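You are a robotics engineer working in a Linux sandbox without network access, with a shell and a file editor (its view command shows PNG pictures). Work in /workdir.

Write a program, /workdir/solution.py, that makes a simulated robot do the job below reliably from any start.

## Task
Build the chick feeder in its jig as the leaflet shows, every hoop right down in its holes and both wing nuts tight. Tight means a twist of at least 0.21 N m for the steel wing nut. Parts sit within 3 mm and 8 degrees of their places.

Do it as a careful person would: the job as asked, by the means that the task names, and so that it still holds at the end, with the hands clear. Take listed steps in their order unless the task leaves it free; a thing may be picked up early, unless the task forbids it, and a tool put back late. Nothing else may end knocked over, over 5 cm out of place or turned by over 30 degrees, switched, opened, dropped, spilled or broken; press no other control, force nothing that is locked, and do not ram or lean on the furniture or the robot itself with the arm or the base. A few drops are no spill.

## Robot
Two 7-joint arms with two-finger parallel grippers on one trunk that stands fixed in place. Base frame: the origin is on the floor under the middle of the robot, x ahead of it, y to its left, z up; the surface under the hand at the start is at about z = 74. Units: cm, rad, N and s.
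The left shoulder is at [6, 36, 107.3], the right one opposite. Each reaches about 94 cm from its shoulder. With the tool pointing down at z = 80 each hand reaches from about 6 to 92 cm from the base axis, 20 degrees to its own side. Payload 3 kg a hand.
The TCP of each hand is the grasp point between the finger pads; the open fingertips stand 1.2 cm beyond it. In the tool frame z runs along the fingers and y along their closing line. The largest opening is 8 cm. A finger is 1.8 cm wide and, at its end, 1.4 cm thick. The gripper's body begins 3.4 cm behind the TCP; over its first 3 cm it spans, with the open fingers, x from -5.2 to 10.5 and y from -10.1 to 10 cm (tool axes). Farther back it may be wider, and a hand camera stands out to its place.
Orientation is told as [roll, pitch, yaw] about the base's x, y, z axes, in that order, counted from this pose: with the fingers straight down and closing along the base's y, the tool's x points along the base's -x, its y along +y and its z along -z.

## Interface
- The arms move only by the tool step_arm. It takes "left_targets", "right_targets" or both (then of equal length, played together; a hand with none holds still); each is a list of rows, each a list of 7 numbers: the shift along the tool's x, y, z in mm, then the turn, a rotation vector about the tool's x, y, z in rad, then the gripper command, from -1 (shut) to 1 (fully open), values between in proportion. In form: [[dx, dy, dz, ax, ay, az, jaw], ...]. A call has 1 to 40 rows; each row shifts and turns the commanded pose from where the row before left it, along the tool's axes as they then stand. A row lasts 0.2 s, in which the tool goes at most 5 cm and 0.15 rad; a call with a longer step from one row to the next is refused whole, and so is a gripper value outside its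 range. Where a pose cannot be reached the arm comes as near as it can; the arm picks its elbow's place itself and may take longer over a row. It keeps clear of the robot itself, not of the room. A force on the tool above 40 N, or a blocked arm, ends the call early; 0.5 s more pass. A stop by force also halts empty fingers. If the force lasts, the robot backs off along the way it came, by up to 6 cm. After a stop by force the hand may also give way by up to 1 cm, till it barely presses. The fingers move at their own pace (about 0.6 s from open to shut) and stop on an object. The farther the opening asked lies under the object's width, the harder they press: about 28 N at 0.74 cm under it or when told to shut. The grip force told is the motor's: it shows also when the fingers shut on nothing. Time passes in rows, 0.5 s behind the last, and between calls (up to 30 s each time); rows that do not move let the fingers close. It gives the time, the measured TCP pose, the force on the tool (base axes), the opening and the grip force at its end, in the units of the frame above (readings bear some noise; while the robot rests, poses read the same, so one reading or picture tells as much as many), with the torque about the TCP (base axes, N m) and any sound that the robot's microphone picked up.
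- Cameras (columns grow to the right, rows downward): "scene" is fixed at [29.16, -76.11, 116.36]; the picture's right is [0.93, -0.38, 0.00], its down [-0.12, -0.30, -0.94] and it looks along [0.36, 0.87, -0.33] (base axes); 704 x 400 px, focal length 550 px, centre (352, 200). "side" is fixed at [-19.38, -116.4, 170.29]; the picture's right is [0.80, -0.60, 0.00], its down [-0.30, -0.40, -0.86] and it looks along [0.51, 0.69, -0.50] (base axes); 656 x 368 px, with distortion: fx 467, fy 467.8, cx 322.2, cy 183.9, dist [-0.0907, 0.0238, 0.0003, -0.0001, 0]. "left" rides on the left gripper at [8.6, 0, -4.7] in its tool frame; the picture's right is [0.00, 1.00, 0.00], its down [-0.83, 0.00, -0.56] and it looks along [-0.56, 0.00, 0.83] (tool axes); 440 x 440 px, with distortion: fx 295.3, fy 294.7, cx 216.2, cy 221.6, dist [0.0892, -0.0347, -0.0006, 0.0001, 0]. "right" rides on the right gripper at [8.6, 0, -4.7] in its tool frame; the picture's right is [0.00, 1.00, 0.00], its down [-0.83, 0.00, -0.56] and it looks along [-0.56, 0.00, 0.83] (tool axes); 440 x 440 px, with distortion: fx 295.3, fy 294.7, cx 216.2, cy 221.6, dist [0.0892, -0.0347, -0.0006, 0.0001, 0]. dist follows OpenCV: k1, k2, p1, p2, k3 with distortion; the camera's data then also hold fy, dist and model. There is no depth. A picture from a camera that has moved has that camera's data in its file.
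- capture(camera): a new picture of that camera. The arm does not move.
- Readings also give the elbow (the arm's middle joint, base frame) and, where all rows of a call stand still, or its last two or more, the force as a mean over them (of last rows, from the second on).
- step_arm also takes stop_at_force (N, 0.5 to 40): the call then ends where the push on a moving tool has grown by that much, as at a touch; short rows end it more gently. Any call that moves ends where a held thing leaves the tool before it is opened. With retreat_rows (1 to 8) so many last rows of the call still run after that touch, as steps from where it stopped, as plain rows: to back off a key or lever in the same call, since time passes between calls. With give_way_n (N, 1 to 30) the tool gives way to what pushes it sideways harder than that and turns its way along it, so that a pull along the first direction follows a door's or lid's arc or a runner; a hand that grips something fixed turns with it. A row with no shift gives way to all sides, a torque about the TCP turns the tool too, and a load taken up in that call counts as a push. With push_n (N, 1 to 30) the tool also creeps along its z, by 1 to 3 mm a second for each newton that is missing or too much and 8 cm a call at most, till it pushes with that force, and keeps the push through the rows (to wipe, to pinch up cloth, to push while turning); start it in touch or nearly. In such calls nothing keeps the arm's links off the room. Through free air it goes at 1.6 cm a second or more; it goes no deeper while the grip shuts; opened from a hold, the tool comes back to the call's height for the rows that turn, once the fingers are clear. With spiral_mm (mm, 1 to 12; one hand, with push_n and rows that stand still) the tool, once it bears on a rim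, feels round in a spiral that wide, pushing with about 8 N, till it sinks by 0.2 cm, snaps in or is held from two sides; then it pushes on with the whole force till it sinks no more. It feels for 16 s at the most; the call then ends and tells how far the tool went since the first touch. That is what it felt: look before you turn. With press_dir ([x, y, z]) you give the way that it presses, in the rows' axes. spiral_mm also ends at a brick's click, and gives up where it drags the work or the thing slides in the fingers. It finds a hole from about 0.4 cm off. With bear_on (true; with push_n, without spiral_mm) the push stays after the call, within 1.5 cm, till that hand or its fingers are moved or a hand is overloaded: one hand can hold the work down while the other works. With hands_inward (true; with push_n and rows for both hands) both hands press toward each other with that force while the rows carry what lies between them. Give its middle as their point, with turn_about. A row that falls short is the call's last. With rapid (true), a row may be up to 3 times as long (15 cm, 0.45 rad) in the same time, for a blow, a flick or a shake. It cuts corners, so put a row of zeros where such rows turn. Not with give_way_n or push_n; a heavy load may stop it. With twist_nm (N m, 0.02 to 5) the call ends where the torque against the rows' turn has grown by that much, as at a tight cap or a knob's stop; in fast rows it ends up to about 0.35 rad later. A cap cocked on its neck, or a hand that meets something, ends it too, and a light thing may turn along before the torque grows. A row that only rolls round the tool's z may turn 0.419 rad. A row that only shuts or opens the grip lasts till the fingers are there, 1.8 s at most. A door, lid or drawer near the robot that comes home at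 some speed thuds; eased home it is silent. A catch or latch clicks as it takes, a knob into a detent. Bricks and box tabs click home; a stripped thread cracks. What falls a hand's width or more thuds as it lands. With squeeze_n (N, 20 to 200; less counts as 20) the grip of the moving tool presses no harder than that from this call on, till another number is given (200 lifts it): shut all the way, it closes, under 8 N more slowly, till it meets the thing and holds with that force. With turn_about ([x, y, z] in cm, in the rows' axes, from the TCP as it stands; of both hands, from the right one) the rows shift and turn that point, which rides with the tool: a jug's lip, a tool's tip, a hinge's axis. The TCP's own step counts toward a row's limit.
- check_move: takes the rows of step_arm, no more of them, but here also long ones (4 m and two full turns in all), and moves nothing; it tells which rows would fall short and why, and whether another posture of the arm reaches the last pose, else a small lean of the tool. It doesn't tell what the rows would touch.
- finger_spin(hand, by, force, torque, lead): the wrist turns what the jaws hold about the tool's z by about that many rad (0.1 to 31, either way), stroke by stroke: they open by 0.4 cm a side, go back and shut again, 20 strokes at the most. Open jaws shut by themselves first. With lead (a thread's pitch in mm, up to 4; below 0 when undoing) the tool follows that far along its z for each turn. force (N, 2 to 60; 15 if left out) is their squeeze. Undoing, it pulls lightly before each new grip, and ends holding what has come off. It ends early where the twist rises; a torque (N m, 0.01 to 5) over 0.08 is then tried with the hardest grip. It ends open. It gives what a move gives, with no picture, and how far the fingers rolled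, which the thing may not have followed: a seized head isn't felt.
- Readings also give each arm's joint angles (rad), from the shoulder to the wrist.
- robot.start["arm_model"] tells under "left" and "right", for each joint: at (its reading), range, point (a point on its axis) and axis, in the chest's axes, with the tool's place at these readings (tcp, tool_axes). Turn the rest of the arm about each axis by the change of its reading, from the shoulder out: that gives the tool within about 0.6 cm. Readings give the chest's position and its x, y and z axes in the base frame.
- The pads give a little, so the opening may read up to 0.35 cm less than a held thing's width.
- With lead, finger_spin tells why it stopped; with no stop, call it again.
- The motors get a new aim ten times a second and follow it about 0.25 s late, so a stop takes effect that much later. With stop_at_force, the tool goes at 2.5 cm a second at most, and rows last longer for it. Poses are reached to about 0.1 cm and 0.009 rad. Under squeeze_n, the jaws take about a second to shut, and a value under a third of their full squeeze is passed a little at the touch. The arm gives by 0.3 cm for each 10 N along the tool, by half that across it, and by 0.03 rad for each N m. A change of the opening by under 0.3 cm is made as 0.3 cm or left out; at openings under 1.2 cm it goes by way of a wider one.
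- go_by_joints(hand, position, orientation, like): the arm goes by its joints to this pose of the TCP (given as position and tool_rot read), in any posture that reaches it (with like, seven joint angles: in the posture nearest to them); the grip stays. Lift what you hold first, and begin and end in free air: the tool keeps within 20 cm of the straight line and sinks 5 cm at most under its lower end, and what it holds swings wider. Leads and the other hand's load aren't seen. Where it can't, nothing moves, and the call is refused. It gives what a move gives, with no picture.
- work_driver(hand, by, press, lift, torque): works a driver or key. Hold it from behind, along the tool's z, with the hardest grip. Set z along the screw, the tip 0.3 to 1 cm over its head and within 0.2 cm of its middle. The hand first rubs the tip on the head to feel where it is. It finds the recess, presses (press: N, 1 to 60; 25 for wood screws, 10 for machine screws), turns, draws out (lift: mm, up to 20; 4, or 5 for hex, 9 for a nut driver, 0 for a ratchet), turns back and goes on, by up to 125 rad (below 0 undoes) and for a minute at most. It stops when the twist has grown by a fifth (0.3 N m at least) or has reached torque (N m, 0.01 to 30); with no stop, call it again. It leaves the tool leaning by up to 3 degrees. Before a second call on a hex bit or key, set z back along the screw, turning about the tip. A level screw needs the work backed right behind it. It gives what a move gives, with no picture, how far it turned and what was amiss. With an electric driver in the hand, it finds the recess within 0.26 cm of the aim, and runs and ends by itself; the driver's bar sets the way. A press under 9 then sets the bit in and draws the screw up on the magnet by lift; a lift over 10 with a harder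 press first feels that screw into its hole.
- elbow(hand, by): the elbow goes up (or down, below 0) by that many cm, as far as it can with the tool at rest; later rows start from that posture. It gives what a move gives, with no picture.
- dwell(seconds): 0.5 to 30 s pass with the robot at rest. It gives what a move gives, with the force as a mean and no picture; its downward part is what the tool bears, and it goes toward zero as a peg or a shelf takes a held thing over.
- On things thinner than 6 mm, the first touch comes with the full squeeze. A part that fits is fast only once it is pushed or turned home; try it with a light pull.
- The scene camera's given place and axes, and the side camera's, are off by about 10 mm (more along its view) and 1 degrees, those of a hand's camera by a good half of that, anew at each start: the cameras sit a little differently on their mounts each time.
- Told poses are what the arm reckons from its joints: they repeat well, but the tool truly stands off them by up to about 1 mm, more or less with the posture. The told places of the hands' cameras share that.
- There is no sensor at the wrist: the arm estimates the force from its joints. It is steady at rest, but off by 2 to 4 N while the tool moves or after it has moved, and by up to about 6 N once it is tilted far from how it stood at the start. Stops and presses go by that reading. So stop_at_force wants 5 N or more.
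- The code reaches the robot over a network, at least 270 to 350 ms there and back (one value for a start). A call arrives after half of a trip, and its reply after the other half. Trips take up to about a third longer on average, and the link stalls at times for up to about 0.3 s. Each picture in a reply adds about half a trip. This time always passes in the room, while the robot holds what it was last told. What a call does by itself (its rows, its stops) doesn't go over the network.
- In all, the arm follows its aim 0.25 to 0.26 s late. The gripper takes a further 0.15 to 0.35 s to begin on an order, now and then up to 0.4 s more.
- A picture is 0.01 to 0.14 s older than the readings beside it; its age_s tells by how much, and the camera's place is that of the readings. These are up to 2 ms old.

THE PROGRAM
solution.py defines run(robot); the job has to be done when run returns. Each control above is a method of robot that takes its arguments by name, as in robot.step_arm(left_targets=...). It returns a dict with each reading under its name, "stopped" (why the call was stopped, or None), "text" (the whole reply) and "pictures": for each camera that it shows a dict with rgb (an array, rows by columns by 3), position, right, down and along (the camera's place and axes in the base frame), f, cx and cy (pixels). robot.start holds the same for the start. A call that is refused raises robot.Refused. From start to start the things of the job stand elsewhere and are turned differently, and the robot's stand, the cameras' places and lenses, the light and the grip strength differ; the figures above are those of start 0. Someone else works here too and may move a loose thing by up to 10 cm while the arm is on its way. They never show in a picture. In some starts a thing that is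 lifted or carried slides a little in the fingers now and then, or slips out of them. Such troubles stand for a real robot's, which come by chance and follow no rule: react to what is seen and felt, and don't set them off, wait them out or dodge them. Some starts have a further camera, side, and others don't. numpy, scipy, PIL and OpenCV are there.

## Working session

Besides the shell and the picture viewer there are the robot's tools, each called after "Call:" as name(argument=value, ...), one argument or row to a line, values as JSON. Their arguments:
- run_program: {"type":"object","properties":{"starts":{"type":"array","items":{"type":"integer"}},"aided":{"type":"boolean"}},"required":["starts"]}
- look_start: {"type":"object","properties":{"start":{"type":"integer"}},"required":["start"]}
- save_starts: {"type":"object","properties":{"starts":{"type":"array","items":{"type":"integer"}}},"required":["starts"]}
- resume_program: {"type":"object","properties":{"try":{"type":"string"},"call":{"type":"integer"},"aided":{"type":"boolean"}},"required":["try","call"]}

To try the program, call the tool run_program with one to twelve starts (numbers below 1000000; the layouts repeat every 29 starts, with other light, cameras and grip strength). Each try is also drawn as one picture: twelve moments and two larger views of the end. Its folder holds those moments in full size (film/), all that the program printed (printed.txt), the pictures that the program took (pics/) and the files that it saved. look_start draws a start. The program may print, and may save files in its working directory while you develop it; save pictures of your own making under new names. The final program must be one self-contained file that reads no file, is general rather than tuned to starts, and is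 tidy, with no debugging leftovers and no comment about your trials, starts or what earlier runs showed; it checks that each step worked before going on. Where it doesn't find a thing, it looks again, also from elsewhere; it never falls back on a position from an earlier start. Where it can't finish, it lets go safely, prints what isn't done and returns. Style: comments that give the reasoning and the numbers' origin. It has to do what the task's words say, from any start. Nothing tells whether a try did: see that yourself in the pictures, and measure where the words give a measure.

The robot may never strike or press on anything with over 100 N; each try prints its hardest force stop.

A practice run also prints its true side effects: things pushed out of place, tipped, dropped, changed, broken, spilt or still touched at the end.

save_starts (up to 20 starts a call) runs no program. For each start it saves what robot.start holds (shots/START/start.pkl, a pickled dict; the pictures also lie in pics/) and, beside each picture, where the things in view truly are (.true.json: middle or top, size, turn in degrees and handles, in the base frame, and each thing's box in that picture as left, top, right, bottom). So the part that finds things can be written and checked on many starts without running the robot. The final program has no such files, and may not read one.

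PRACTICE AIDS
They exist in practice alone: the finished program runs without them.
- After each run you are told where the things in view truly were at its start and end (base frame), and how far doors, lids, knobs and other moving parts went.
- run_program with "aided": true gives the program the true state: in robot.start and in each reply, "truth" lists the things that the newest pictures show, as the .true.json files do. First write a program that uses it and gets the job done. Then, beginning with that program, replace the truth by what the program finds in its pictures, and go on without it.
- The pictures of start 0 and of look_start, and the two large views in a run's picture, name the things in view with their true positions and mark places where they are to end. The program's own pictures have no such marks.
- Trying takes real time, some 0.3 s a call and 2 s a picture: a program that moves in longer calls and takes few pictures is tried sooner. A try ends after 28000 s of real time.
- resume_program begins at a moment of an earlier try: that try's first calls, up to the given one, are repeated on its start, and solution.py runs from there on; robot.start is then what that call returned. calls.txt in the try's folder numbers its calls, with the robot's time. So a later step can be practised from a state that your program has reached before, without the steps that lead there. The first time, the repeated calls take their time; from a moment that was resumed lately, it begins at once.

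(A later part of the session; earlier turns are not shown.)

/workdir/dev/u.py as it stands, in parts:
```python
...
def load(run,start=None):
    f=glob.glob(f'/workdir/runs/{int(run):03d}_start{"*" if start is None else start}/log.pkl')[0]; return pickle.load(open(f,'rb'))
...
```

Call:
run_program(
  starts=[207,208,209,210,211,212,213,214],
  aided=true,
)

```text
start 207: the program ran to its end; ended at 2050 s after 932 calls; force stops 1, the hardest at 40 N; side effects: none; picture: runs/050_start207/film.png
truly, at the start (base frame, cm): trough partition middle [47.5, 34.4, 77.2], turned -69.0 degrees; trough partition middle [49.0, 30.7, 77.2], turned -69.0 degrees; wire hoop middle [72.4, 32.7, 77.5], turned -93.0 degrees; wire hoop middle [72.3, 29.4, 77.5], turned -93.0 degrees; wire hoop middle [72.1, 26.2, 77.5], turned -93.0 degrees; wire hoop middle [71.9, 23.0, 77.5], turned -93.0 degrees; wire hoop middle [71.8, 19.8, 77.5], turned -93.0 degrees; wire hoop middle [71.6, 16.7, 77.5], turned -93.0 degrees; wire hoop middle [71.5, 13.4, 77.5], turned -93.0 degrees; wire hoop middle [71.3, 10.3, 77.5], turned -93.0 degrees; fork bracket middle [72.8, -12.3, 80.2], turned 64.0 degrees; fork bracket middle [50.5, -33.0, 80.2], turned 159.0 degrees; red spinner bar middle [78.6, -15.5, 74.8], turned -89.0 degrees; steel wing nut middle [71.0, 2.3, 74.7], turned 131.0 degrees; steel wing nut middle [70.5, -21.7, 74.7], turned 61.0 degrees; feeder trough middle [59.0, 3.0, 77.3], turned -90.0 degrees
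truly, at the end (base frame, cm): trough partition middle [59.1, 8.7, 78.1], turned -90.0 degrees; trough partition middle [59.0, -2.5, 78.1], turned -90.0 degrees; wire hoop middle [59.1, 13.1, 80.9], turned -90.0 degrees; wire hoop middle [59.1, 10.3, 80.9], turned -90.0 degrees; wire hoop middle [59.0, 7.5, 80.9], turned -90.0 degrees; wire hoop middle [59.0, 4.6, 80.9], turned -91.0 degrees; wire hoop middle [59.0, 1.8, 80.9], turned -90.0 degrees; wire hoop middle [59.1, -0.9, 80.9], turned -90.0 degrees; wire hoop middle [58.9, -3.7, 80.9], turned -90.0 degrees; wire hoop middle [58.9, -6.5, 80.9], turned -90.0 degrees; fork bracket middle [82.8, 9.6, 76.0], turned 25.0 degrees; fork bracket middle [58.9, -12.2, 81.7], turned -90.0 degrees; red spinner bar middle [78.6, -15.5, 74.8], turned -89.0 degrees; steel wing nut middle [39.8, -6.4, 75.0], turned -65.0 degrees; steel wing nut middle [40.0, -20.2, 75.0], turned 178.0 degrees; partition block middle [48.2, 32.6, 75.0], turned -69.0 degrees
bra FAILED(no hand can get at the fallen bracket @1042) bra bra bra

start 208: the program ran to its end; ended at 5185 s after 2389 calls; force stops 0; side effects: none; picture: runs/050_start208/film.png
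truly, at the start (base frame, cm): trough partition middle [56.9, 28.3, 77.2], turned -123.0 degrees; trough partition middle [54.7, 24.9, 77.2], turned -123.0 degrees; wire hoop middle [75.7, 20.4, 77.5], turned -95.0 degrees; wire hoop middle [75.4, 17.2, 77.5], turned -95.0 degrees; wire hoop middle [75.2, 14.0, 77.5], turned -95.0 degrees; wire hoop middle [74.9, 10.8, 77.5], turned -95.0 degrees; wire hoop middle [74.6, 7.6, 77.5], turned -95.0 degrees; wire hoop middle [74.4, 4.5, 77.5], turned -95.0 degrees; wire hoop middle [74.1, 1.2, 77.5], turned -95.0 degrees; wire hoop middle [73.9, -1.9, 77.5], turned -95.0 degrees; fork bracket middle [45.0, -21.7, 80.2], turned -158.0 degrees; fork bracket middle [52.6, -46.6, 80.2], turned -77.0 degrees; red spinner bar middle [78.2, -24.4, 74.8], turned -90.0 degrees; steel wing nut middle [71.5, -22.7, 74.7], turned -70.0 degrees; steel wing nut middle [72.8, -16.4, 74.7], turned -134.0 degrees; partition block middle [55.8, 26.6, 75.0], turned -123.0 degrees
truly, at the end (base frame, cm): trough partition middle [59.0, -12.6, 78.1], turned -90.0 degrees; trough partition middle [59.1, -1.4, 78.1], turned -90.0 degrees; wire hoop middle [59.0, 3.1, 80.9], turned -90.0 degrees; wire hoop middle [59.0, 0.3, 80.9], turned -90.0 degrees; wire hoop middle [59.1, -2.5, 80.9], turned -90.0 degrees; wire hoop middle [59.1, -5.3, 80.9], turned -90.0 degrees; wire hoop middle [59.1, -8.2, 80.9], turned -90.0 degrees; wire hoop middle [59.0, -11.1, 80.9], turned -90.0 degrees; wire hoop middle [59.1, -13.8, 80.9], turned -90.0 degrees; wire hoop middle [59.1, -16.7, 80.9], turned -91.0 degrees; fork bracket middle [38.1, -40.1, 76.0], turned 91.0 degrees; fork bracket middle [59.1, 8.3, 81.7], turned 90.0 degrees; red spinner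 bar middle [78.2, -24.4, 74.8], turned -90.0 degrees; steel wing nut middle [44.5, 0.6, 75.0], turned 47.0 degrees; steel wing nut middle [40.1, -6.5, 75.0], turned -24.0 degrees; partition block middle [55.8, 26.6, 75.0], turned -123.0 degrees
bra bra bra bra FAILED(a step went wrong 8 times @5182)

start 209: the program ran to its end; ended at 2077 s after 931 calls; force stops 0; side effects: feeder post0 was dropped, not set down; feeder post1 was dropped, not set down; picture: runs/050_start209/film.png
truly, at the start (base frame, cm): trough partition middle [54.1, 24.3, 77.2], turned -82.0 degrees; trough partition middle [54.7, 20.4, 77.2], turned -82.0 degrees; wire hoop middle [70.7, 19.4, 77.5], turned -78.0 degrees; wire hoop middle [71.4, 16.2, 77.5], turned -78.0 degrees; wire hoop middle [72.0, 13.0, 77.5], turned -78.0 degrees; wire hoop middle [72.7, 9.9, 77.5], turned -78.0 degrees; wire hoop middle [73.3, 6.8, 77.5], turned -78.0 degrees; wire hoop middle [74.0, 3.7, 77.5], turned -78.0 degrees; wire hoop middle [74.6, 0.5, 77.5], turned -78.0 degrees; wire hoop middle [75.3, -2.5, 77.5], turned -78.0 degrees; fork bracket middle [69.7, -38.3, 80.2], turned 76.0 degrees; fork bracket middle [50.1, -39.2, 80.2], turned 22.0 degrees; red spinner bar middle [80.0, -29.4, 74.8], turned -91.0 degrees; steel wing nut middle [69.7, -14.9, 75.0], turned -74.0 degrees; steel wing nut middle [72.7, -23.8, 74.7], turned -96.0 degrees; partition block middle [54.4, 22.4, 75.0], turned -82.0 degrees
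truly, at the end (base frame, cm): trough partition middle [59.1, -6.4, 78.1], turned -90.0 degrees; trough partition middle [59.1, -17.6, 78.1], turned -89.0 degrees; wire hoop middle [59.1, -1.9, 80.9], turned -90.0 degrees; wire hoop middle [59.2, -5.3, 80.9], turned -90.0 degrees; wire hoop middle [59.1, -7.5, 80.9], turned -90.0 degrees; wire hoop middle [59.1, -10.4, 80.9], turned -90.0 degrees; wire hoop middle [59.1, -13.2, 80.9], turned -90.0 degrees; wire hoop middle [59.1, -16.0, 80.9], turned -90.0 degrees; wire hoop middle [59.0, -18.7, 80.9], turned -90.0 degrees; wire hoop middle [59.0, -21.7, 80.9], turned -90.0 degrees; fork bracket middle [40.1, 11.9, 80.2], turned -89.0 degrees; fork bracket middle [59.2, 3.3, 81.7], turned 90.0 degrees; red spinner bar middle [80.0, -29.4, 74.8], turned -91.0 degrees; steel wing nut middle [40.1, -7.0, 75.0], turned -89.0 degrees; steel wing nut middle [41.0, -22.3, 74.7], turned 85.0 degrees; partition block middle [54.4, 22.3, 75.0], turned -81.0 degrees
bra bra bra bra FAILED(a step went wrong 8 times @2063)

start 210: the program ran to its end; ended at 5107 s after 2400 calls; force stops 0; side effects: none; picture: runs/050_start210/film.png
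truly, at the start (base frame, cm): trough partition middle [52.9, 21.9, 77.2], turned -91.0 degrees; trough partition middle [52.9, 17.9, 77.2], turned -91.0 degrees; wire hoop middle [72.3, 22.4, 77.5], turned -94.0 degrees; wire hoop middle [72.1, 19.1, 77.5], turned -94.0 degrees; wire hoop middle [71.8, 15.9, 77.5], turned -94.0 degrees; wire hoop middle [71.6, 12.7, 77.5], turned -94.0 degrees; wire hoop middle [71.4, 9.5, 77.5], turned -94.0 degrees; wire hoop middle [71.2, 6.4, 77.5], turned -94.0 degrees; wire hoop middle [70.9, 3.1, 77.5], turned -94.0 degrees; wire hoop middle [70.7, 0.0, 77.5], turned -94.0 degrees; fork bracket middle [58.1, -41.5, 80.2], turned -95.0 degrees; fork bracket middle [48.4, -24.9, 80.2], turned 162.0 degrees; red spinner bar middle [70.0, -33.3, 74.8], turned 0.0 degrees; steel wing nut middle [71.0, -11.9, 74.7], turned 103.0 degrees; steel wing nut middle [78.6, -9.0, 74.7], turned 148.0 degrees; feeder trough middle [59.0, -7.0, 77.3], turned -90.0 degrees
truly, at the end (base frame, cm): trough partition middle [59.1, -1.4, 78.1], turned -90.0 degrees; trough partition middle [59.1, -12.6, 78.1], turned -90.0 degrees; wire hoop middle [59.0, 3.2, 80.9], turned -90.0 degrees; wire hoop middle [58.9, 0.4, 80.9], turned -90.0 degrees; wire hoop middle [59.1, -3.0, 80.9], turned -90.0 degrees; wire hoop middle [59.0, -5.2, 80.9], turned -90.0 degrees; wire hoop middle [58.9, -8.2, 80.9], turned -90.0 degrees; wire hoop middle [59.0, -11.4, 80.9], turned -90.0 degrees; wire hoop middle [59.0, -13.7, 80.9], turned -90.0 degrees; wire hoop middle [59.0, -16.6, 80.9], turned -90.0 degrees; fork bracket middle [59.0, 8.4, 81.7], turned 89.0 degrees; fork bracket middle [38.4, -40.2, 76.0], turned 90.0 degrees; red spinner bar middle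 [70.0, -33.3, 74.8], turned 0.0 degrees; steel wing nut middle [44.4, 0.5, 75.0], turned 35.0 degrees; steel wing nut middle [32.9, -9.0, 74.6], turned -30.0 degrees; partition block middle [52.9, 19.9, 75.0], turned -90.0 degrees
bra bra bra bra FAILED(a step went wrong 8 times @5102)

start 211: the program ran to its end; ended at 996 s after 501 calls; force stops 0; side effects: none; picture: runs/050_start211/film.png
truly, at the start (base frame, cm): trough partition middle [53.3, 16.1, 77.2], turned -128.0 degrees; trough partition middle [50.8, 12.9, 77.2], turned -128.0 degrees; wire hoop middle [78.7, 29.3, 77.5], turned -91.0 degrees; wire hoop middle [78.6, 26.0, 77.5], turned -91.0 degrees; wire hoop middle [78.6, 22.8, 77.5], turned -91.0 degrees; wire hoop middle [78.5, 19.6, 77.5], turned -91.0 degrees; wire hoop middle [78.5, 16.4, 77.5], turned -91.0 degrees; wire hoop middle [78.4, 13.3, 77.5], turned -91.0 degrees; wire hoop middle [78.3, 10.0, 77.5], turned -91.0 degrees; wire hoop middle [78.3, 6.9, 77.5], turned -91.0 degrees; fork bracket middle [76.8, -16.3, 80.2], turned 107.0 degrees; fork bracket middle [50.8, -11.7, 80.2], turned -136.0 degrees; red spinner bar middle [80.1, -36.7, 74.8], turned -174.0 degrees; steel wing nut middle [72.8, 0.0, 74.7], turned -117.0 degrees; steel wing nut middle [78.1, -27.4, 74.7], turned 47.0 degrees; partition block middle [52.1, 14.5, 75.0], turned -128.0 degrees
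truly, at the end (base frame, cm): trough partition middle [64.1, -7.6, 78.1], turned 90.0 degrees; trough partition middle [64.1, 3.6, 78.1], turned -90.0 degrees; wire hoop middle [64.1, 7.5, 80.9], turned -90.0 degrees; wire hoop middle [64.1, 5.3, 80.9], turned -90.0 degrees; wire hoop middle [64.1, 2.4, 80.9], turned -90.0 degrees; wire hoop middle [64.1, -0.4, 80.9], turned -90.0 degrees; wire hoop middle [64.1, -3.1, 80.9], turned -90.0 degrees; wire hoop middle [64.1, -6.5, 80.9], turned -90.0 degrees; wire hoop middle [64.1, -9.3, 80.9], turned -90.0 degrees; wire hoop middle [64.0, -12.1, 80.9], turned 90.0 degrees; fork bracket middle [75.9, 12.0, 76.0], turned 146.0 degrees; fork bracket middle [59.5, -0.1, 76.5], turned 21.0 degrees; red spinner bar middle [80.1, -36.7, 74.8], turned -174.0 degrees; steel wing nut middle [39.4, -0.6, 75.0], turned 134.0 degrees; steel wing nut middle [50.6, -28.6, 75.0], turned -135.0 degrees; partition block middle [52.1, 14.5, 75.0], turned -128.0 degrees
bra FAILED(no hand can get at the fallen bracket @835) bra FAILED(no hand can get at the fallen bracket @968)

start 212: the program ran to its end; ended at 5105 s after 2423 calls; force stops 0; side effects: none; picture: runs/050_start212/film.png
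truly, at the start (base frame, cm): trough partition middle [57.0, 26.2, 77.2], turned -83.0 degrees; trough partition middle [57.5, 22.3, 77.2], turned -83.0 degrees; wire hoop middle [76.6, 20.3, 77.5], turned -101.0 degrees; wire hoop middle [75.9, 17.0, 77.5], turned -101.0 degrees; wire hoop middle [75.4, 13.9, 77.5], turned -101.0 degrees; wire hoop middle [74.8, 10.7, 77.5], turned -101.0 degrees; wire hoop middle [74.2, 7.6, 77.5], turned -101.0 degrees; wire hoop middle [73.6, 4.6, 77.5], turned -101.0 degrees; wire hoop middle [73.0, 1.3, 77.5], turned -101.0 degrees; wire hoop middle [72.5, -1.7, 77.5], turned -101.0 degrees; fork bracket middle [53.2, -39.5, 80.2], turned -31.0 degrees; fork bracket middle [71.7, -36.8, 80.2], turned -152.0 degrees; red spinner bar middle [44.7, -1.4, 74.8], turned 74.0 degrees; steel wing nut middle [72.0, -15.7, 74.7], turned 60.0 degrees; steel wing nut middle [72.5, -26.9, 74.7], turned -145.0 degrees; partition block middle [57.3, 24.2, 75.0], turned -83.0 degrees
truly, at the end (base frame, cm): trough partition middle [59.1, -1.4, 78.1], turned -90.0 degrees; trough partition middle [59.1, -12.6, 78.1], turned -90.0 degrees; wire hoop middle [59.0, 3.1, 80.9], turned -90.0 degrees; wire hoop middle [59.2, 0.2, 80.9], turned -90.0 degrees; wire hoop middle [59.2, -2.5, 80.9], turned -90.0 degrees; wire hoop middle [59.1, -5.4, 80.9], turned -90.0 degrees; wire hoop middle [59.0, -8.3, 80.9], turned -90.0 degrees; wire hoop middle [59.1, -11.1, 80.9], turned -90.0 degrees; wire hoop middle [59.1, -13.9, 80.9], turned -90.0 degrees; wire hoop middle [59.1, -16.7, 80.9], turned -90.0 degrees; fork bracket middle [59.1, 8.4, 81.7], turned 90.0 degrees; fork bracket middle [38.2, 44.0, 76.0], turned 90.0 degrees; red spinner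 bar middle [43.9, -1.1, 74.8], turned 76.0 degrees; steel wing nut middle [40.1, 7.0, 75.0], turned -45.0 degrees; steel wing nut middle [40.0, -27.2, 75.0], turned 1.0 degrees; partition block middle [57.3, 24.2, 75.0], turned -83.0 degrees
bra bra bra bra FAILED(a step went wrong 8 times @5100)

start 213: the program ran to its end; ended at 5881 s after 2844 calls; force stops 0; side effects: none; picture: runs/050_start213/film.png
truly, at the start (base frame, cm): trough partition middle [61.5, 39.0, 77.2], turned -110.0 degrees; trough partition middle [60.1, 35.2, 77.2], turned -110.0 degrees; wire hoop middle [73.3, 24.4, 77.5], turned -84.0 degrees; wire hoop middle [73.7, 21.1, 77.5], turned -84.0 degrees; wire hoop middle [74.0, 17.9, 77.5], turned -84.0 degrees; wire hoop middle [74.3, 14.8, 77.5], turned -84.0 degrees; wire hoop middle [74.7, 11.6, 77.5], turned -84.0 degrees; wire hoop middle [75.0, 8.5, 77.5], turned -84.0 degrees; wire hoop middle [75.3, 5.2, 77.5], turned -84.0 degrees; wire hoop middle [75.7, 2.1, 77.5], turned -84.0 degrees; fork bracket middle [61.7, -26.4, 80.2], turned 116.0 degrees; fork bracket middle [73.2, -21.8, 80.2], turned -22.0 degrees; red spinner bar middle [40.4, -7.3, 74.8], turned 88.0 degrees; steel wing nut middle [77.8, -5.5, 74.7], turned 26.0 degrees; steel wing nut middle [75.8, -13.7, 74.7], turned -70.0 degrees; partition block middle [60.8, 37.1, 75.0], turned -110.0 degrees
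truly, at the end (base frame, cm): trough partition middle [59.0, -2.6, 78.1], turned -90.0 degrees; trough partition middle [59.1, 8.6, 78.1], turned -89.0 degrees; wire hoop middle [59.0, 12.6, 80.9], turned -90.0 degrees; wire hoop middle [59.1, 10.4, 80.9], turned -90.0 degrees; wire hoop middle [58.9, 7.0, 80.9], turned -90.0 degrees; wire hoop middle [59.0, 4.8, 80.9], turned -90.0 degrees; wire hoop middle [59.1, 2.0, 80.9], turned -90.0 degrees; wire hoop middle [58.9, -0.9, 80.9], turned -90.0 degrees; wire hoop middle [59.1, -3.6, 80.9], turned -90.0 degrees; wire hoop middle [56.4, -4.8, 77.8], turned -97.0 degrees; fork bracket middle [38.1, 44.0, 76.0], turned 91.0 degrees; fork bracket middle [59.1, 18.4, 81.7], turned 90.0 degrees; red spinner bar middle [40.4, -7.3, 74.8], turned 88.0 degrees; steel wing nut middle [45.1, 13.9, 75.0], turned 135.0 degrees; steel wing nut middle [50.8, -42.0, 75.0], turned -91.0 degrees; partition block middle [60.8, 37.0, 75.0], turned -110.0 degrees
FAILED(a step went wrong 8 times @1557) bra bra bra bra FAILED(a step went wrong 8 times @5878)

start 214: the program ran to its end; ended at 2096 s after 888 calls; force stops 0; side effects: none; picture: runs/050_start214/film.png
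truly, at the start (base frame, cm): trough partition middle [54.2, 24.6, 77.2], turned -93.0 degrees; trough partition middle [53.9, 20.6, 77.2], turned -93.0 degrees; wire hoop middle [72.7, 15.3, 77.5], turned -83.0 degrees; wire hoop middle [73.1, 12.1, 77.5], turned -83.0 degrees; wire hoop middle [73.5, 8.9, 77.5], turned -83.0 degrees; wire hoop middle [73.9, 5.7, 77.5], turned -83.0 degrees; wire hoop middle [74.2, 2.5, 77.5], turned -83.0 degrees; wire hoop middle [74.6, -0.5, 77.5], turned -83.0 degrees; wire hoop middle [75.0, -3.8, 77.5], turned -83.0 degrees; wire hoop middle [75.4, -6.9, 77.5], turned -83.0 degrees; fork bracket middle [63.2, -38.9, 80.2], turned -80.0 degrees; fork bracket middle [51.4, -45.1, 80.2], turned -151.0 degrees; red spinner bar middle [79.4, -30.7, 74.8], turned -85.0 degrees; steel wing nut middle [72.1, -14.5, 74.7], turned 77.0 degrees; steel wing nut middle [71.0, -36.5, 74.7], turned 93.0 degrees; partition block middle [54.0, 22.6, 75.0], turned -93.0 degrees
truly, at the end (base frame, cm): trough partition middle [59.1, -6.4, 78.1], turned -90.0 degrees; trough partition middle [59.2, -17.7, 78.1], turned -90.0 degrees; wire hoop middle [59.1, -2.0, 80.9], turned -90.0 degrees; wire hoop middle [59.1, -4.8, 80.9], turned -90.0 degrees; wire hoop middle [59.0, -8.1, 80.9], turned -90.0 degrees; wire hoop middle [59.2, -10.9, 80.9], turned -90.0 degrees; wire hoop middle [59.0, -13.2, 80.9], turned -90.0 degrees; wire hoop middle [59.1, -16.0, 80.9], turned -90.0 degrees; wire hoop middle [59.2, -18.8, 80.9], turned -90.0 degrees; wire hoop middle [59.1, -21.6, 80.9], turned -90.0 degrees; fork bracket middle [59.2, -27.4, 81.7], turned -90.0 degrees; fork bracket middle [59.2, 3.2, 81.7], turned 91.0 degrees; red spinner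 bar middle [79.4, -30.7, 74.8], turned -85.0 degrees; steel wing nut middle [40.0, -13.0, 75.0], turned 0.0 degrees; steel wing nut middle [40.2, -34.2, 75.0], turned 1.0 degrees; partition block middle [54.1, 22.6, 75.0], turned -93.0 degrees
bra bra bra bra
```

```bash
cd /workdir; cat dev/r.sh; grep -n "MISHAP\|FAILED\|fallen\|regrip\|DROP\|set down\|STUCK\|^.* P " runs/050_start213/notes.txt | awk -F: '{$1="";print}' | cut -c1-190 | head -40
```

```text
#!/bin/bash
# recovery digest: r.sh run start from to
awk -v a=${3:-0} -v b=${4:-99999} '$1>=a && $1<=b' /workdir/runs/$(printf %03d $1)_start$2/notes.txt | grep -v "STOP.*as much as\| trough \(left\|right\)\| stroke \| P \|wings \|tighten\|loaded\|twist \|hold hoop\|plan hoop\|refit hoop\|inspect hoop\|home \|  drawn" | grep -v "${V:-zzz}" | sed 's/np.float64//g; s/array//g; s/  */ /g' | cut -c1-${W:-150}
  127 #29 set down 0 of 40
  173 #34 set down 0 of 35
  221 #39 set down 0 of 4
  281 #46 set down 0 of 32
 1016 #201 P the hoop is not in its place  looking again
 1016 #201 MISHAP the hoop is not in its place
 1080 #214 fallen hoop 0.56 (array([59.2,  7.7, 81.3]), array([0.07, 0.14, 0.99])) [([59.1, 10.3, 80.9], -90.0, 5)]
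 1080 #214 P the hoop is out of the hands' reach  looking again
 1080 #214 MISHAP the hoop is out of the hands' reach
 1140 #227 fallen hoop 0.60 (array([59.2, -3.5, 81.5]), array([-0.01,  0.1 ,  1.  ])) [([59.0, -1.0, 80.9], -90.0, 3)]
 1140 #227 P the hoop is out of the hands' reach  looking again
 1140 #227 MISHAP the hoop is out of the hands' reach
 1222 #243 fallen hoop 0.62 (array([59. , 13.3, 81.5]), array([-0.01,  0.11,  0.99])) [([59.0, 13.2, 80.9], -90.0, 8)]
 1222 #243 P the hoop is out of the hands' reach  looking again
 1222 #243 MISHAP the hoop is out of the hands' reach
 1284 #256 fallen hoop 0.56 (array([59.2, -3.4, 81.5]), array([-0.06,  0.06,  1.  ])) [([59.0, -1.0, 80.9], -90.0, 3)]
 1284 #256 P the hoop is out of the hands' reach  looking again
 1284 #256 MISHAP the hoop is out of the hands' reach
 1363 #272 fallen hoop 0.63 (array([59.1, 13.4, 81.4]), array([-0.  ,  0.08,  1.  ])) [([59.0, 13.2, 80.9], -90.0, 8)]
 1363 #272 P the hoop is out of the hands' reach  looking again
 1363 #272 MISHAP the hoop is out of the hands' reach
 1424 #285 fallen hoop 0.58 (array([59.2,  7.7, 81.4]), array([-0.03,  0.1 ,  0.99])) [([59.1, 10.3, 80.9], -90.0, 5)]
 1424 #285 P the hoop is out of the hands' reach  looking again
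 1424 #285 MISHAP the hoop is out of the hands' reach
 1497 #301 fallen hoop 0.59 (array([59.2, -3.5, 81.5]), array([0.01, 0.09, 1.  ])) [([59.0, -1.0, 80.9], -90.0, 3)]
 1497 #301 P the hoop is out of the hands' reach  looking again
 1497 #301 MISHAP the hoop is out of the hands' reach
 1557 #314 fallen hoop 0.59 (array([59.1,  2.2, 81.4]), array([0.02, 0.07, 1.  ])) [([59.1, 4.7, 80.9], -90.0, 5)]
 1557 #314 FAILED a step went wrong 8 times
 1583 #317 DROP bracket [ 5.7  1.4 10.7]
 1583 #317 P the bracket was let fall  looking again
 1583 #317 MISHAP the bracket was let fall
 1623 #324 fallen bracket 0.91 (array([37.2,  7.1, 75.8]), array([ 0.94, -0.33,  0.04])) [([36.8, 5.3, 77.8], 178.0, 88)]
 1623 #324 regrip left 17.4 rank 3 open 2.6 at [ 0.9 -1.2  0.1] z [-0.64 -0.08 -0.76] -> [-0.35 -0.35 -0.87] [45. 34. 76.] [ 0. -1.  0.]
 1656 #327 set down 0 of 33
 1706 #334 fallen bracket 0.81 (array([39.9, 35.1, 76. ]), array([-0., -1.,  0.])) [([40.1, 37.8, 76.0], 46.0, 90)]
 1706 #334 regrip left 15.4 rank 1 open 2.6 at [-4.2 -1.3  9.8] z [-0.25  0.24 -0.94] -> [-0.34 -0.   -0.94] [44. 38. 76.] [ 0. -1.  0.]
 1732 #337 set down 0 of 28
 1773 #344 fallen bracket 0.90 (array([39.9, 35. , 75.9]), array([-0.02, -1.  , -0.  ])) [([38.1, 37.0, 76.0], 90.0, 90)]
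 1773 #344 regrip left 14.9 rank 1 open 2.6 at [-4.2 -1.3  9.8] z [-0.34 -0.02 -0.94] -> [-0.34 -0.   -0.94] [44. 45. 76.] [ 0. -1.  0.]
```

```bash
cd /workdir && for s in 208 210 212; do echo == $s; grep "MISHAP\|FAILED\|fallen\|regrip\|DROP\|STUCK" runs/050_start$s/notes.txt | cut -c1-175 | tail -7; done; for s in 209; do echo == $s; grep "MISHAP\|FAILED\|fallen\|regrip\|DROP\|STUCK" runs/050_start$s/notes.txt | cut -c1-175 | tail -32; done
```

```text
== 208
5014 #743 fallen bracket 0.88 (array([ 39.9, -42. ,  76. ]), array([-0.01, -1.  , -0.  ])) [([38.1, -40.0, 76.0], 91.0, 90)]
5014 #743 regrip right 14.8 rank 1 open 2.6 at [-4.2 -1.3  9.8] z [-0.34 -0.01 -0.94] -> [-0.34 -0.   -0.94] [ 44. -39.  76.] [ 0. -1.  0.]
5082 #753 fallen bracket 0.87 (array([ 39.9, -42. ,  76. ]), array([-0.01, -1.  , -0.  ])) [([38.1, -40.0, 76.0], 90.0, 90)]
5082 #753 regrip right 14.8 rank 1 open 2.6 at [-4.2 -1.3  9.8] z [-0.34 -0.   -0.94] -> [-0.34 -0.   -0.94] [ 44. -39.  76.] [ 0. -1.  0.]
5146 #763 fallen bracket 0.87 (array([ 39.9, -42. ,  76. ]), array([-0., -1., -0.])) [([38.1, -40.0, 76.0], 90.0, 90)]
5146 #763 regrip right 14.8 rank 1 open 2.6 at [-4.2 -1.3  9.8] z [-0.34 -0.   -0.94] -> [-0.34 -0.   -0.94] [ 44. -39.  76.] [ 0. -1.  0.]
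5182 #766 FAILED a step went wrong 8 times
== 210
4936 #748 fallen bracket 0.85 (array([ 40. , -42.2,  75.9]), array([-0.05, -1.  , -0.  ])) [([38.3, -40.1, 76.0], 90.0, 90)]
4936 #748 regrip right 14.8 rank 1 open 2.6 at [-4.2 -1.3  9.8] z [-0.34 -0.05 -0.94] -> [-0.34 -0.   -0.94] [ 44. -39.  76.] [ 0. -1.  0.]
5002 #758 fallen bracket 0.85 (array([ 40. , -41.9,  76. ]), array([-0.01, -1.  , -0.01])) [([38.3, -40.1, 76.0], 90.0, 90)]
5002 #758 regrip right 14.8 rank 1 open 2.6 at [-4.2 -1.3  9.8] z [-0.34 -0.02 -0.94] -> [-0.34 -0.   -0.94] [ 44. -39.  76.] [ 0. -1.  0.]
5066 #768 fallen bracket 0.85 (array([ 40.1, -42. ,  76. ]), array([-0.01, -1.  , -0.01])) [([38.3, -40.1, 76.0], 90.0, 90)]
5066 #768 regrip right 14.8 rank 1 open 2.6 at [-4.2 -1.3  9.8] z [-0.34 -0.01 -0.94] -> [-0.34 -0.   -0.94] [ 44. -39.  76.] [ 0. -1.  0.]
5102 #771 FAILED a step went wrong 8 times
== 212
4937 #749 fallen bracket 0.86 (array([40.1, 42. , 76. ]), array([-0.01, -1.  , -0.  ])) [([38.3, 44.0, 76.0], 91.0, 90)]
4937 #749 regrip left 14.8 rank 1 open 2.6 at [-4.2 -1.3  9.8] z [-0.34 -0.01 -0.94] -> [-0.34 -0.   -0.94] [44. 45. 76.] [ 0. -1.  0.]
5002 #759 fallen bracket 0.86 (array([40.1, 42. , 76. ]), array([-0.01, -1.  , -0.  ])) [([38.2, 44.0, 76.0], 90.0, 90)]
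5002 #759 regrip left 14.8 rank 1 open 2.6 at [-4.2 -1.3  9.8] z [-0.34 -0.01 -0.94] -> [-0.34 -0.   -0.94] [44. 45. 76.] [ 0. -1.  0.]
5065 #769 fallen bracket 0.85 (array([40., 42., 76.]), array([-0.01, -1.  , -0.  ])) [([38.2, 44.0, 76.0], 91.0, 90)]
5065 #769 regrip left 14.8 rank 1 open 2.6 at [-4.2 -1.3  9.8] z [-0.34 -0.01 -0.94] -> [-0.34 -0.   -0.94] [44. 45. 76.] [ 0. -1.  0.]
5101 #772 FAILED a step went wrong 8 times
== 209
1155 #191 regrip left 19.0 rank 2 open 2.6 at [0.9 1.2 0.1] z [ 0.61 -0.2  -0.76] -> [-0.54 -0.54 -0.64] [39. 12. 76.] [0. 1. 0.]
1248 #201 fallen bracket 0.76 (array([40.4,  7.2, 76.2]), array([0.  , 1.  , 0.02])) [([43.0, 7.3, 76.0], 46.0, 90)]
1248 #201 regrip left 2.2 rank 1 open 2.6 at [-4.2  1.3  5.5] z [-0.34  0.34 -0.87] -> [-0.87  0.   -0.5 ] [40. 11. 74.] [0. 0. 1.]
1329 #211 fallen bracket 0.84 (array([40.2, 13.8, 78.2]), array([0.  , 0.01, 1.  ])) [([40.1, 11.9, 80.2], -89.0, 0)]
1365 #214 DROP bracket [ 6.1  3.7 10. ]
1365 #214 MISHAP the bracket was let fall
1395 #221 fallen bracket 0.90 (array([ 48.8, -14.3,  75. ]), array([ 1.  , -0.  ,  0.01])) [([48.3, -16.0, 77.0], -152.0, 90)]
1395 #221 regrip right 17.4 rank 2 open 2.6 at [0.9 1.2 0.1] z [ 0.47 -0.17 -0.87] -> [-0.87 -0.   -0.5 ] [ 43. -38.  76.] [0. 1. 0.]
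1483 #231 fallen bracket 0.91 (array([ 40.1, -42. ,  75.9]), array([-0.04,  1.  , -0.01])) [([42.1, -43.8, 76.0], 0.0, 90)]
1483 #231 regrip right 11.3 rank 1 open 2.6 at [-4.2  1.3  5.5] z [-0.03  0.51 -0.86] -> [-0.87  0.   -0.5 ] [ 40. -45.  74.] [0. 0. 1.]
1539 #241 fallen bracket 0.90 (array([ 40. , -41.9,  75.9]), array([-0.04,  1.  , -0.01])) [([42.1, -43.8, 76.0], 0.0, 90)]
1539 #241 regrip right 11.3 rank 1 open 2.6 at [-4.2  1.3  5.5] z [-0.04  0.51 -0.86] -> [-0.87  0.   -0.5 ] [ 40. -45.  74.] [0. 0. 1.]
1596 #251 fallen bracket 0.91 (array([ 40.1, -42. ,  75.9]), array([ 0.,  1., -0.])) [([42.1, -43.8, 76.0], 0.0, 90)]
1596 #251 regrip right 11.0 rank 1 open 2.6 at [-4.2  1.3  5.5] z [ 0.    0.5  -0.87] -> [-0.87  0.   -0.5 ] [ 40. -45.  74.] [0. 0. 1.]
1669 #261 fallen bracket 0.93 (array([ 40. , -42. ,  78.3]), array([-0., -0.,  1.])) [([40.1, -44.0, 80.2], -90.0, 0)]
1717 #267 MISHAP the bracket is out of the hands' reach
1754 #274 fallen bracket 0.85 (array([40.2, 13.8, 78.2]), array([-0.  ,  0.01,  1.  ])) [([40.1, 11.9, 80.2], -89.0, 0)]
1754 #274 MISHAP the bracket is out of the hands' reach
1796 #281 fallen bracket 0.85 (array([40.2, 13.8, 78.3]), array([0.  , 0.01, 1.  ])) [([40.1, 11.9, 80.2], -89.0, 0)]
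1796 #281 MISHAP the bracket is out of the hands' reach
1842 #288 fallen bracket 0.86 (array([40.2, 13.8, 78.2]), array([0.  , 0.01, 1.  ])) [([40.1, 11.9, 80.2], -89.0, 0)]
1842 #288 MISHAP the bracket is out of the hands' reach
1888 #295 fallen bracket 0.86 (array([40.2, 13.8, 78.3]), array([0.  , 0.01, 1.  ])) [([40.1, 11.9, 80.2], -89.0, 0)]
1888 #295 MISHAP the bracket is out of the hands' reach
1930 #302 fallen bracket 0.86 (array([40.2, 13.8, 78.3]), array([0.  , 0.01, 1.  ])) [([40.1, 11.9, 80.2], -89.0, 0)]
1930 #302 MISHAP the bracket is out of the hands' reach
1975 #309 fallen bracket 0.85 (array([40.2, 13.8, 78.3]), array([0.  , 0.01, 1.  ])) [([40.1, 11.9, 80.2], -89.0, 0)]
1975 #309 MISHAP the bracket is out of the hands' reach
2020 #316 fallen bracket 0.86 (array([40.2, 13.8, 78.3]), array([0.01, 0.  , 1.  ])) [([40.1, 11.9, 80.2], -89.0, 0)]
2020 #316 MISHAP the bracket is out of the hands' reach
2064 #323 fallen bracket 0.85 (array([40.2, 13.8, 78.2]), array([0.  , 0.01, 1.  ])) [([40.1, 11.9, 80.2], -89.0, 0)]
2064 #323 FAILED a step went wrong 8 times
```

```bash
cd /workdir && awk '$1>=940 && $1<=1082' runs/050_start213/notes.txt | grep -v " trough " | sed 's/np.float64//g; s/array//g; s/  */ /g' | cut -c1-190; grep -h " P the\|MISHAP" runs/03[5-9]*/notes.txt runs/04[0-4]*/notes.txt | grep MISHAP | grep -v "let fall" | sed 's/.*MISHAP //' | sort | uniq -c | sort -rn; ls runs | grep -c "^0\(3[5-9]\|4[0-4]\)"; cat runs/043*/printed.txt | sort | uniq -c | sort -rn | head
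```

```text
 942 #184 STOP stopped in row 6 (left hand): the force on the tool changed by as much as was asked; the commanded pose now li [56.73 -6.69 84.81] F[ 0. 1. -0.1]
 942 #184 probe [0.078 0.045 0. ] True -0.32 F [ 0. 1. -0.1]
 943 #186 hold hoop 0.60 [0.02 0. 0.28] [-0. -1.3 -0.1]
 952 #186 STOP stopped in row 9 (left hand): the force on the tool changed by as much as was asked; the commanded pose now li [56.7 -6.79 84.69] F[0.2 0.2 0.6]
 952 #186 probe [0. 0.18 0. ] True -0.54 F [0.2 0.2 0.6]
 953 #188 hold hoop 0.55 [-0.11 0.01 -0.76] [-0.1 -6.6 -0.3]
 958 #190 hold hoop 0.55 [ 0.14 -0.01 0.71] [-0.1 3.4 0.1]
 965 #192 hold hoop 0.54 [ 0. -0. 0.71] [-0. 0.4 0. ]
 974 #192 STOP stopped in row 9 (left hand): the force on the tool changed by as much as was asked; the commanded pose now li [56.99 -7.11 84.01] F[1.4 0.5 3. ]
 974 #192 probe [-0.127 0.127 0. ] True -0.65 F [1.4 0.5 3. ]
 975 #194 hold hoop 0.54 [-0.54 0.03 -0.11] [ 0.1 -14.8 -0.6]
 983 #196 hold hoop 0.64 [-0.28 0.02 -0.19] [-0. -8.2 -0.4]
 989 #196 probe [-0.18 0. 0. ] False 0.40 F [-3. 2.9 1.6]
 991 #196 home False 0.01 F [-2.4 1.3 3.6]
1001 #198 inspect hoop 0.19 [0.01 0.01 0.02] [-0. -0. 0.3] []
1016 #201 inspect hoop 0.23 [ 0.03 0.19 -0.09] [-2. -0.6 0.2] []
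1016 #201 P the hoop is not in its place: looking again
1016 #201 MISHAP the hoop is not in its place
1032 #205 seek [(0.53, 59, 2, 81), (0.53, 59, 2, 81), (0.53, 59, 2, 81), (0.52, 59, 10, 82)]
1046 #208 seek [(0.55, 59, 2, 81), (0.55, 59, 2, 81), (0.55, 59, 2, 81), (0.55, 59, 2, 81)]
1061 #211 seek [(0.56, 59, 8, 81), (0.55, 59, 8, 81), (0.54, 59, 8, 81), (0.54, 59, 8, 81)]
1080 #214 seek [(0.55, 59, -3, 81), (0.52, 60, -4, 81), (0.52, 60, -4, 81), (0.51, 59, -3, 81)]
1080 #214 fallen hoop 0.56 (([59.2, 7.7, 81.3]), ([0.07, 0.14, 0.99])) [([59.1, 10.3, 80.9], -90.0, 5)]
1080 #214 plan hoop None
1080 #214 P the hoop is out of the hands' reach: looking again
1080 #214 MISHAP the hoop is out of the hands' reach
     40 the nut is not where it seemed to be
     34 the partition was not between the jaws
     25 the nut is not where it was
     19 the nut slipped out of the jaws
     16 the partition is out of the hands' reach
     13 the nut is out of the hand's reach
      7 the bracket would not go into its place
      6 the nut was not between the jaws
      6 the hoop is not in its place
      5 the nut is not on its stud
      3 the nut could not be reached without touching something
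      3 the bracket slipped out of the jaws
      3 the bar is not where it was
      2 the partition would not go into its place
      2 the bar slipped out of the jaws
      2 the bar is not in its place
      1 the partition slipped out of the jaws
      1 the partition is not where it was
      1 the nut would not go into its place
      1 the hoop would not go into its place
      1 the bar would not go into its place
110
     11 the chick feeder is built
      3 the nut was not between the jaws: looking again
      2 the nut is not where it seemed to be: looking again
      2 the left arm keeps its posture: it found no way there; nothing moved
      1 the nut slipped out of the jaws: looking again
      1 the nut is not where it was: looking again
      1 the left hand stays where it is: the left arm is stuck: out of reach
      1 the left arm is stuck: out of reach.  Not done: bracket 1, bracket 2, left wing nut, right wing nut, spinner bar
      1 the hoop leaned against its neighbour: looking again
      1 the bracket slipped out of the jaws: looking again
```

```bash
cd /workdir && awk '$1>=860 && $1<=942' runs/050_start213/notes.txt | grep -v " trough \|STOP.*as much" | sed 's/np.float64//g; s/array//g; s/  */ /g' | cut -c1-170; for r in 041 042 044; do grep -H "MISHAP" runs/${r}_*/notes.txt | sed 's/.*start\([0-9]*\).notes.txt: *\([0-9]*\).*MISHAP/\1 \2/' | tr '\n' ';'; done; echo; grep -h "hoop" runs/04[124]*/notes.txt | grep -c "plan hoop"; grep -A12 "plan hoop" runs/04[124]*/notes.txt | grep "probe" | sed 's/.*probe //' | cut -d']' -f1 | sed 's/  */ /g' | sort | uniq -c | sort -rn | head -5
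```

```text
 863 #164 probe [0.18 0. 0. ] True -0.24 F [-0.3 1.4 -0.1]
 864 #166 hold hoop 0.82 [-0.07 0. -0.03] [ 0. -0.7 -0. ]
 871 #166 probe [0.127 0.128 0. ] True -0.13 F [-0.3 0.9 0.3]
 880 #168 hold hoop 0.73 [ 0.04 -0. -0.15] [-0.2 -0.2 -0.1]
 884 #170 hold hoop 0.82 [-0.04 0. 0.21] [ 0.3 -0.7 0.1]
 889 #170 probe [0. 0. 0.] True -0.11 F [ 0.4 -0.8 1. ]
 890 #172 hold hoop 0.84 [-0.03 0.01 -0.07] [ 0.1 -0. 0. ]
 895 #172 probe [0. 0. 0.] True -0.30 F [ 1.2 -0.6 0. ]
 896 #174 hold hoop 0.79 [-0.01 0. -0.11] [0. 0. 0.]
 905 #174 probe [0. 0.09 0. ] False 0.15 F [-1.7 0.4 5.3]
 906 #176 hold hoop 0.83 [-0.04 0. 0.1 ] [0.1 0.1 0. ]
 913 #176 probe [-0.078 0.045 0. ] True 0.07 F [-0.5 -0.6 0.7]
 915 #178 hold hoop 0.81 [-0.01 -0. 0.02] [-0.2 0.4 -0. ]
 920 #178 probe [-0.078 -0.045 0. ] True 0.02 F [-1.6 0.1 2.2]
 922 #180 hold hoop 0.80 [-0.03 0. 0.05] [ 0.2 -0.1 0. ]
 927 #180 probe [-0. -0.09 0. ] True -0.35 F [0.6 0.6 2.1]
 928 #182 hold hoop 0.75 [0.03 0. 0.01] [ 0.1 -0.3 0. ]
 934 #182 probe [ 0.078 -0.045 0. ] True -0.33 F [-0.3 0.1 1.5]
 935 #184 hold hoop 0.69 [ 0.01 -0. -0.01] [-0.1 0. 0. ]
 942 #184 probe [0.078 0.045 0. ] True -0.32 F [ 0. 1. -0.1]
160 111 the nut is not where it seemed to be;162 1951 the bar is not where it was;166 829 the nut is not where it was;167 222 the nut is not where it seemed to be;168 1877 the bar is not where it was;169 814 the bracket slipped out of the jaws;169 1428 the nut slipped out of the jaws;169 2171 the bar is not in its place;170 179 the nut slipped out of the jaws;170 218 the nut could not be reached without touching something;171 1913 the bar is not in its place;173 213 the nut is not where it was;173 264 the nut was not between the jaws;173 320 the nut was not between the jaws;173 374 the nut was not between the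 jaws;174 203 the nut slipped out of the jaws;176 112 the nut is not where it seemed to be;180 1300 the nut is not where it seemed to be;181 1326 the nut is not where it was;191 291 the nut is not where it was;191 362 the nut slipped out of the jaws;198 807 the nut is not where it was;201 235 the nut slipped out of the jaws;201 2021 the bar is not where it was;202 273 the nut was not between the jaws;205 202 the nut slipped out of the jaws;
290
    288 [0. 0. 0.
```

```bash
cd /workdir && awk '$1>=700 && $1<=862' runs/050_start213/notes.txt | grep -v "STOP.*as much" | sed 's/np.float64//g; s/array//g; s/  */ /g' | cut -c1-170 | tail -52
```

```text
 758 #140 hold hoop 0.89 [-0.01 0.01 -0.04] [ 0.2 -0.4 0.1]
 764 #140 probe [-0. 0.09 0. ] False 0.41 F [-1.2 0.4 0. ]
 766 #140 home True 0.49 F [-0.4 0.3 1.8]
 768 #142 trough right [ 0. 0.01 -0. ] 0.00
 768 #142 trough left [0.03 0.01 0.01] -0.04
 768 #142 hold hoop 0.90 [0.01 0. 0.13] [-0.1 2.6 -0.1]
 776 #142 probe [-0.078 0.045 0. ] False 0.49 F [0.8 0.3 0.2]
 778 #142 home True 0.62 F [-0.3 2.5 2.3]
 780 #144 trough right [-0.03 0.01 -0. ] 0.07
 780 #144 trough left [-0.06 0.02 -0.01] 0.13
 780 #144 hold hoop 0.91 [-0.06 0. -0.02] [-0. -0.7 -0. ]
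 787 #144 probe [-0.078 -0.045 0. ] False 0.40 F [-1.1 -0.3 0.9]
 789 #144 home True 0.58 F [-0.2 0.1 2.2]
 791 #146 trough right [-0. 0. -0.] 0.01
 791 #146 trough left [ 0.03 0. -0.01] 0.04
 791 #146 hold hoop 0.92 [-0.21 0.01 0.1 ] [-0.3 -2.5 -0.1]
 796 #146 probe [ 0. -0.09 0. ] True -0.45 F [0. 0.4 2.5]
 797 #148 trough right [ 0.01 -0. 0. ] 0.01
 797 #148 trough left [-0.01 -0.01 -0. ] -0.02
 797 #148 hold hoop 0.91 [-0.08 0. -0.01] [-0. -1.1 -0. ]
 802 #148 probe [ 0.078 -0.045 0. ] True -0.35 F [-1. 0.3 2.9]
 803 #150 trough right [ 0. -0.01 0. ] -0.00
 803 #150 trough left [0.03 0.01 0. ] -0.02
 803 #150 hold hoop 0.89 [-0.1 -0.01 -0.23] [-0.3 -0.4 0. ]
 809 #150 probe [0.078 0.045 0. ] True 0.03 F [0.9 1.3 1.3]
 810 #152 trough right [ 0. -0. 0.] 0.00
 810 #152 trough left [-0.01 0.01 0.01] 0.01
 810 #152 hold hoop 0.91 [ 0.07 -0. 0.24] [-0.4 2.1 0. ]
 817 #152 probe [-0. 0.18 0. ] True -0.13 F [-1. 1.3 2. ]
 818 #154 trough right [-0. 0. -0.] 0.01
 818 #154 trough left [ 0.02 -0.03 -0.01] -0.02
 818 #154 hold hoop 0.92 [-0.02 0. 0.06] [0. 1.7 0.1]
 825 #154 probe [-0.128 0.127 0. ] True -0.26 F [-0.2 -0.8 0.2]
 826 #156 trough right [-0. 0. -0.] 0.01
 826 #156 trough left [-0.01 0.01 0. ] 0.01
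 826 #156 hold hoop 0.91 [-0.08 0. -0. ] [-0.5 -1. -0.1]
 834 #156 probe [-0.18 -0. 0. ] True -0.24 F [-1.5 0.3 0. ]
 835 #158 trough right [ 0. 0. -0.] 0.00
 835 #158 trough left [-0.01 -0. -0. ] 0.07
 835 #158 hold hoop 0.83 [ 0.19 -0.01 -0.15] [-0.4 2.8 -0. ]
 842 #158 probe [-0.127 -0.128 0. ] True -0.19 F [-0.8 0.5 2. ]
 843 #160 trough right [ 0. 0.01 -0. ] 0.01
 843 #160 trough left [ 0. -0.01 -0. ] -0.08
 843 #160 hold hoop 0.82 [-0.18 0. -0.19] [-0.1 -4. -0.1]
 849 #160 probe [ 0. -0.18 0. ] True -0.01 F [ 0.7 -0.5 1.8]
 850 #162 trough right [-0. -0. 0.] -0.00
 850 #162 trough left [-0. 0.02 0.01] -0.02
 850 #162 hold hoop 0.82 [ 0.01 -0. 0.29] [-0.3 2.1 0.1]
 857 #162 probe [ 0.128 -0.127 0. ] True -0.17 F [-2. 0.9 1.2]
 858 #164 trough right [ 0. -0. 0.] -0.01
 858 #164 trough left [-0.01 0.01 -0.01] 0.06
 858 #164 hold hoop 0.81 [-0.03 -0. 0.02] [-0.4 -0.7 -0.1]
```

```bash
cd /workdir && awk '$1>=690 && $1<=758' runs/050_start213/notes.txt | grep -v "STOP.*as much\| trough " | sed 's/np.float64//g; s/array//g; s/  */ /g' | cut -c1-170 | tail -24; cat > dev/showlog.py <<'EOF'
import sys,pickle,glob,numpy as np,cv2
d=glob.glob(f'/workdir/runs/{int(sys.argv[1]):03d}_start{sys.argv[2]}')[0]; L=pickle.load(open(d+'/log.pkl','rb'))
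ims=[]
for i in map(int,sys.argv[3:]):
    im=np.ascontiguousarray(L[i]['pic']['rgb'][:,:,::-1]); cv2.putText(im,f"{i} {L[i]['side']} t{L[i]['t']:.0f}",(5,15),0,0.5,(0,255,255),1); ims.append(im)
while len(ims)%3: ims.append(ims[0]*0)
cv2.imwrite('/workdir/dev/o.png',np.vstack([np.hstack(ims[i:i+3]) for i in range(0,len(ims),3)]))
EOF
python3 dev/showlog.py 50 213 135 136 137 138 141 142
```

```text
 691 #125 hold hoop 0.93 [ 0.06 -0.01 0.06] [-0.8 -0. -0. ]
 694 #127 hold hoop 0.95 [0.02 0.01 0.02] [0.1 1.2 0.1]
 700 #127 probe [0. 0. 0.] False 0.41 F [-1.1 0.9 0.2]
 702 #127 home False 0.15 F [-1.9 1.6 7.2]
 710 #129 inspect hoop 0.90 [ 0.03 -0.29 0.02] [ 3.3 -0.3 0.2] [([59.1, -3.8, 80.9], -90.0, 3)]
 710 #129 plan hoop ('left', (1.9), ([74.9, 2.1, 80.2]))
 718 #131 refit hoop 0.87 43 moved [-0.19 0.02 0.01] 2.4
 723 #132 refit hoop 0.80 55 moved [-0. -0.01 0.01] 0.3
 725 #132 grip 0.26
 733 #134 hold hoop 0.80 [-0.11 -0.01 0.12] [-0.5 9.9 -0.1]
 736 #136 hold hoop 0.91 [-0.07 0.01 -0.12] [ 0.5 -1.7 0.1]
 743 #136 probe [0. 0. 0.] False 0.46 F [-0.6 0.3 0. ]
 745 #136 home True 0.64 F [-1. 0.7 2.2]
 747 #138 hold hoop 0.91 [-0.05 0.01 0.14] [0.1 1.9 0. ]
 755 #138 probe [0. 0. 0.] False 0.65 F [2.3 0.3 1.2]
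 757 #138 home True 0.63 F [-1.1 1.3 2. ]
 758 #140 hold hoop 0.89 [-0.01 0.01 -0.04] [ 0.2 -0.4 0.1]
```

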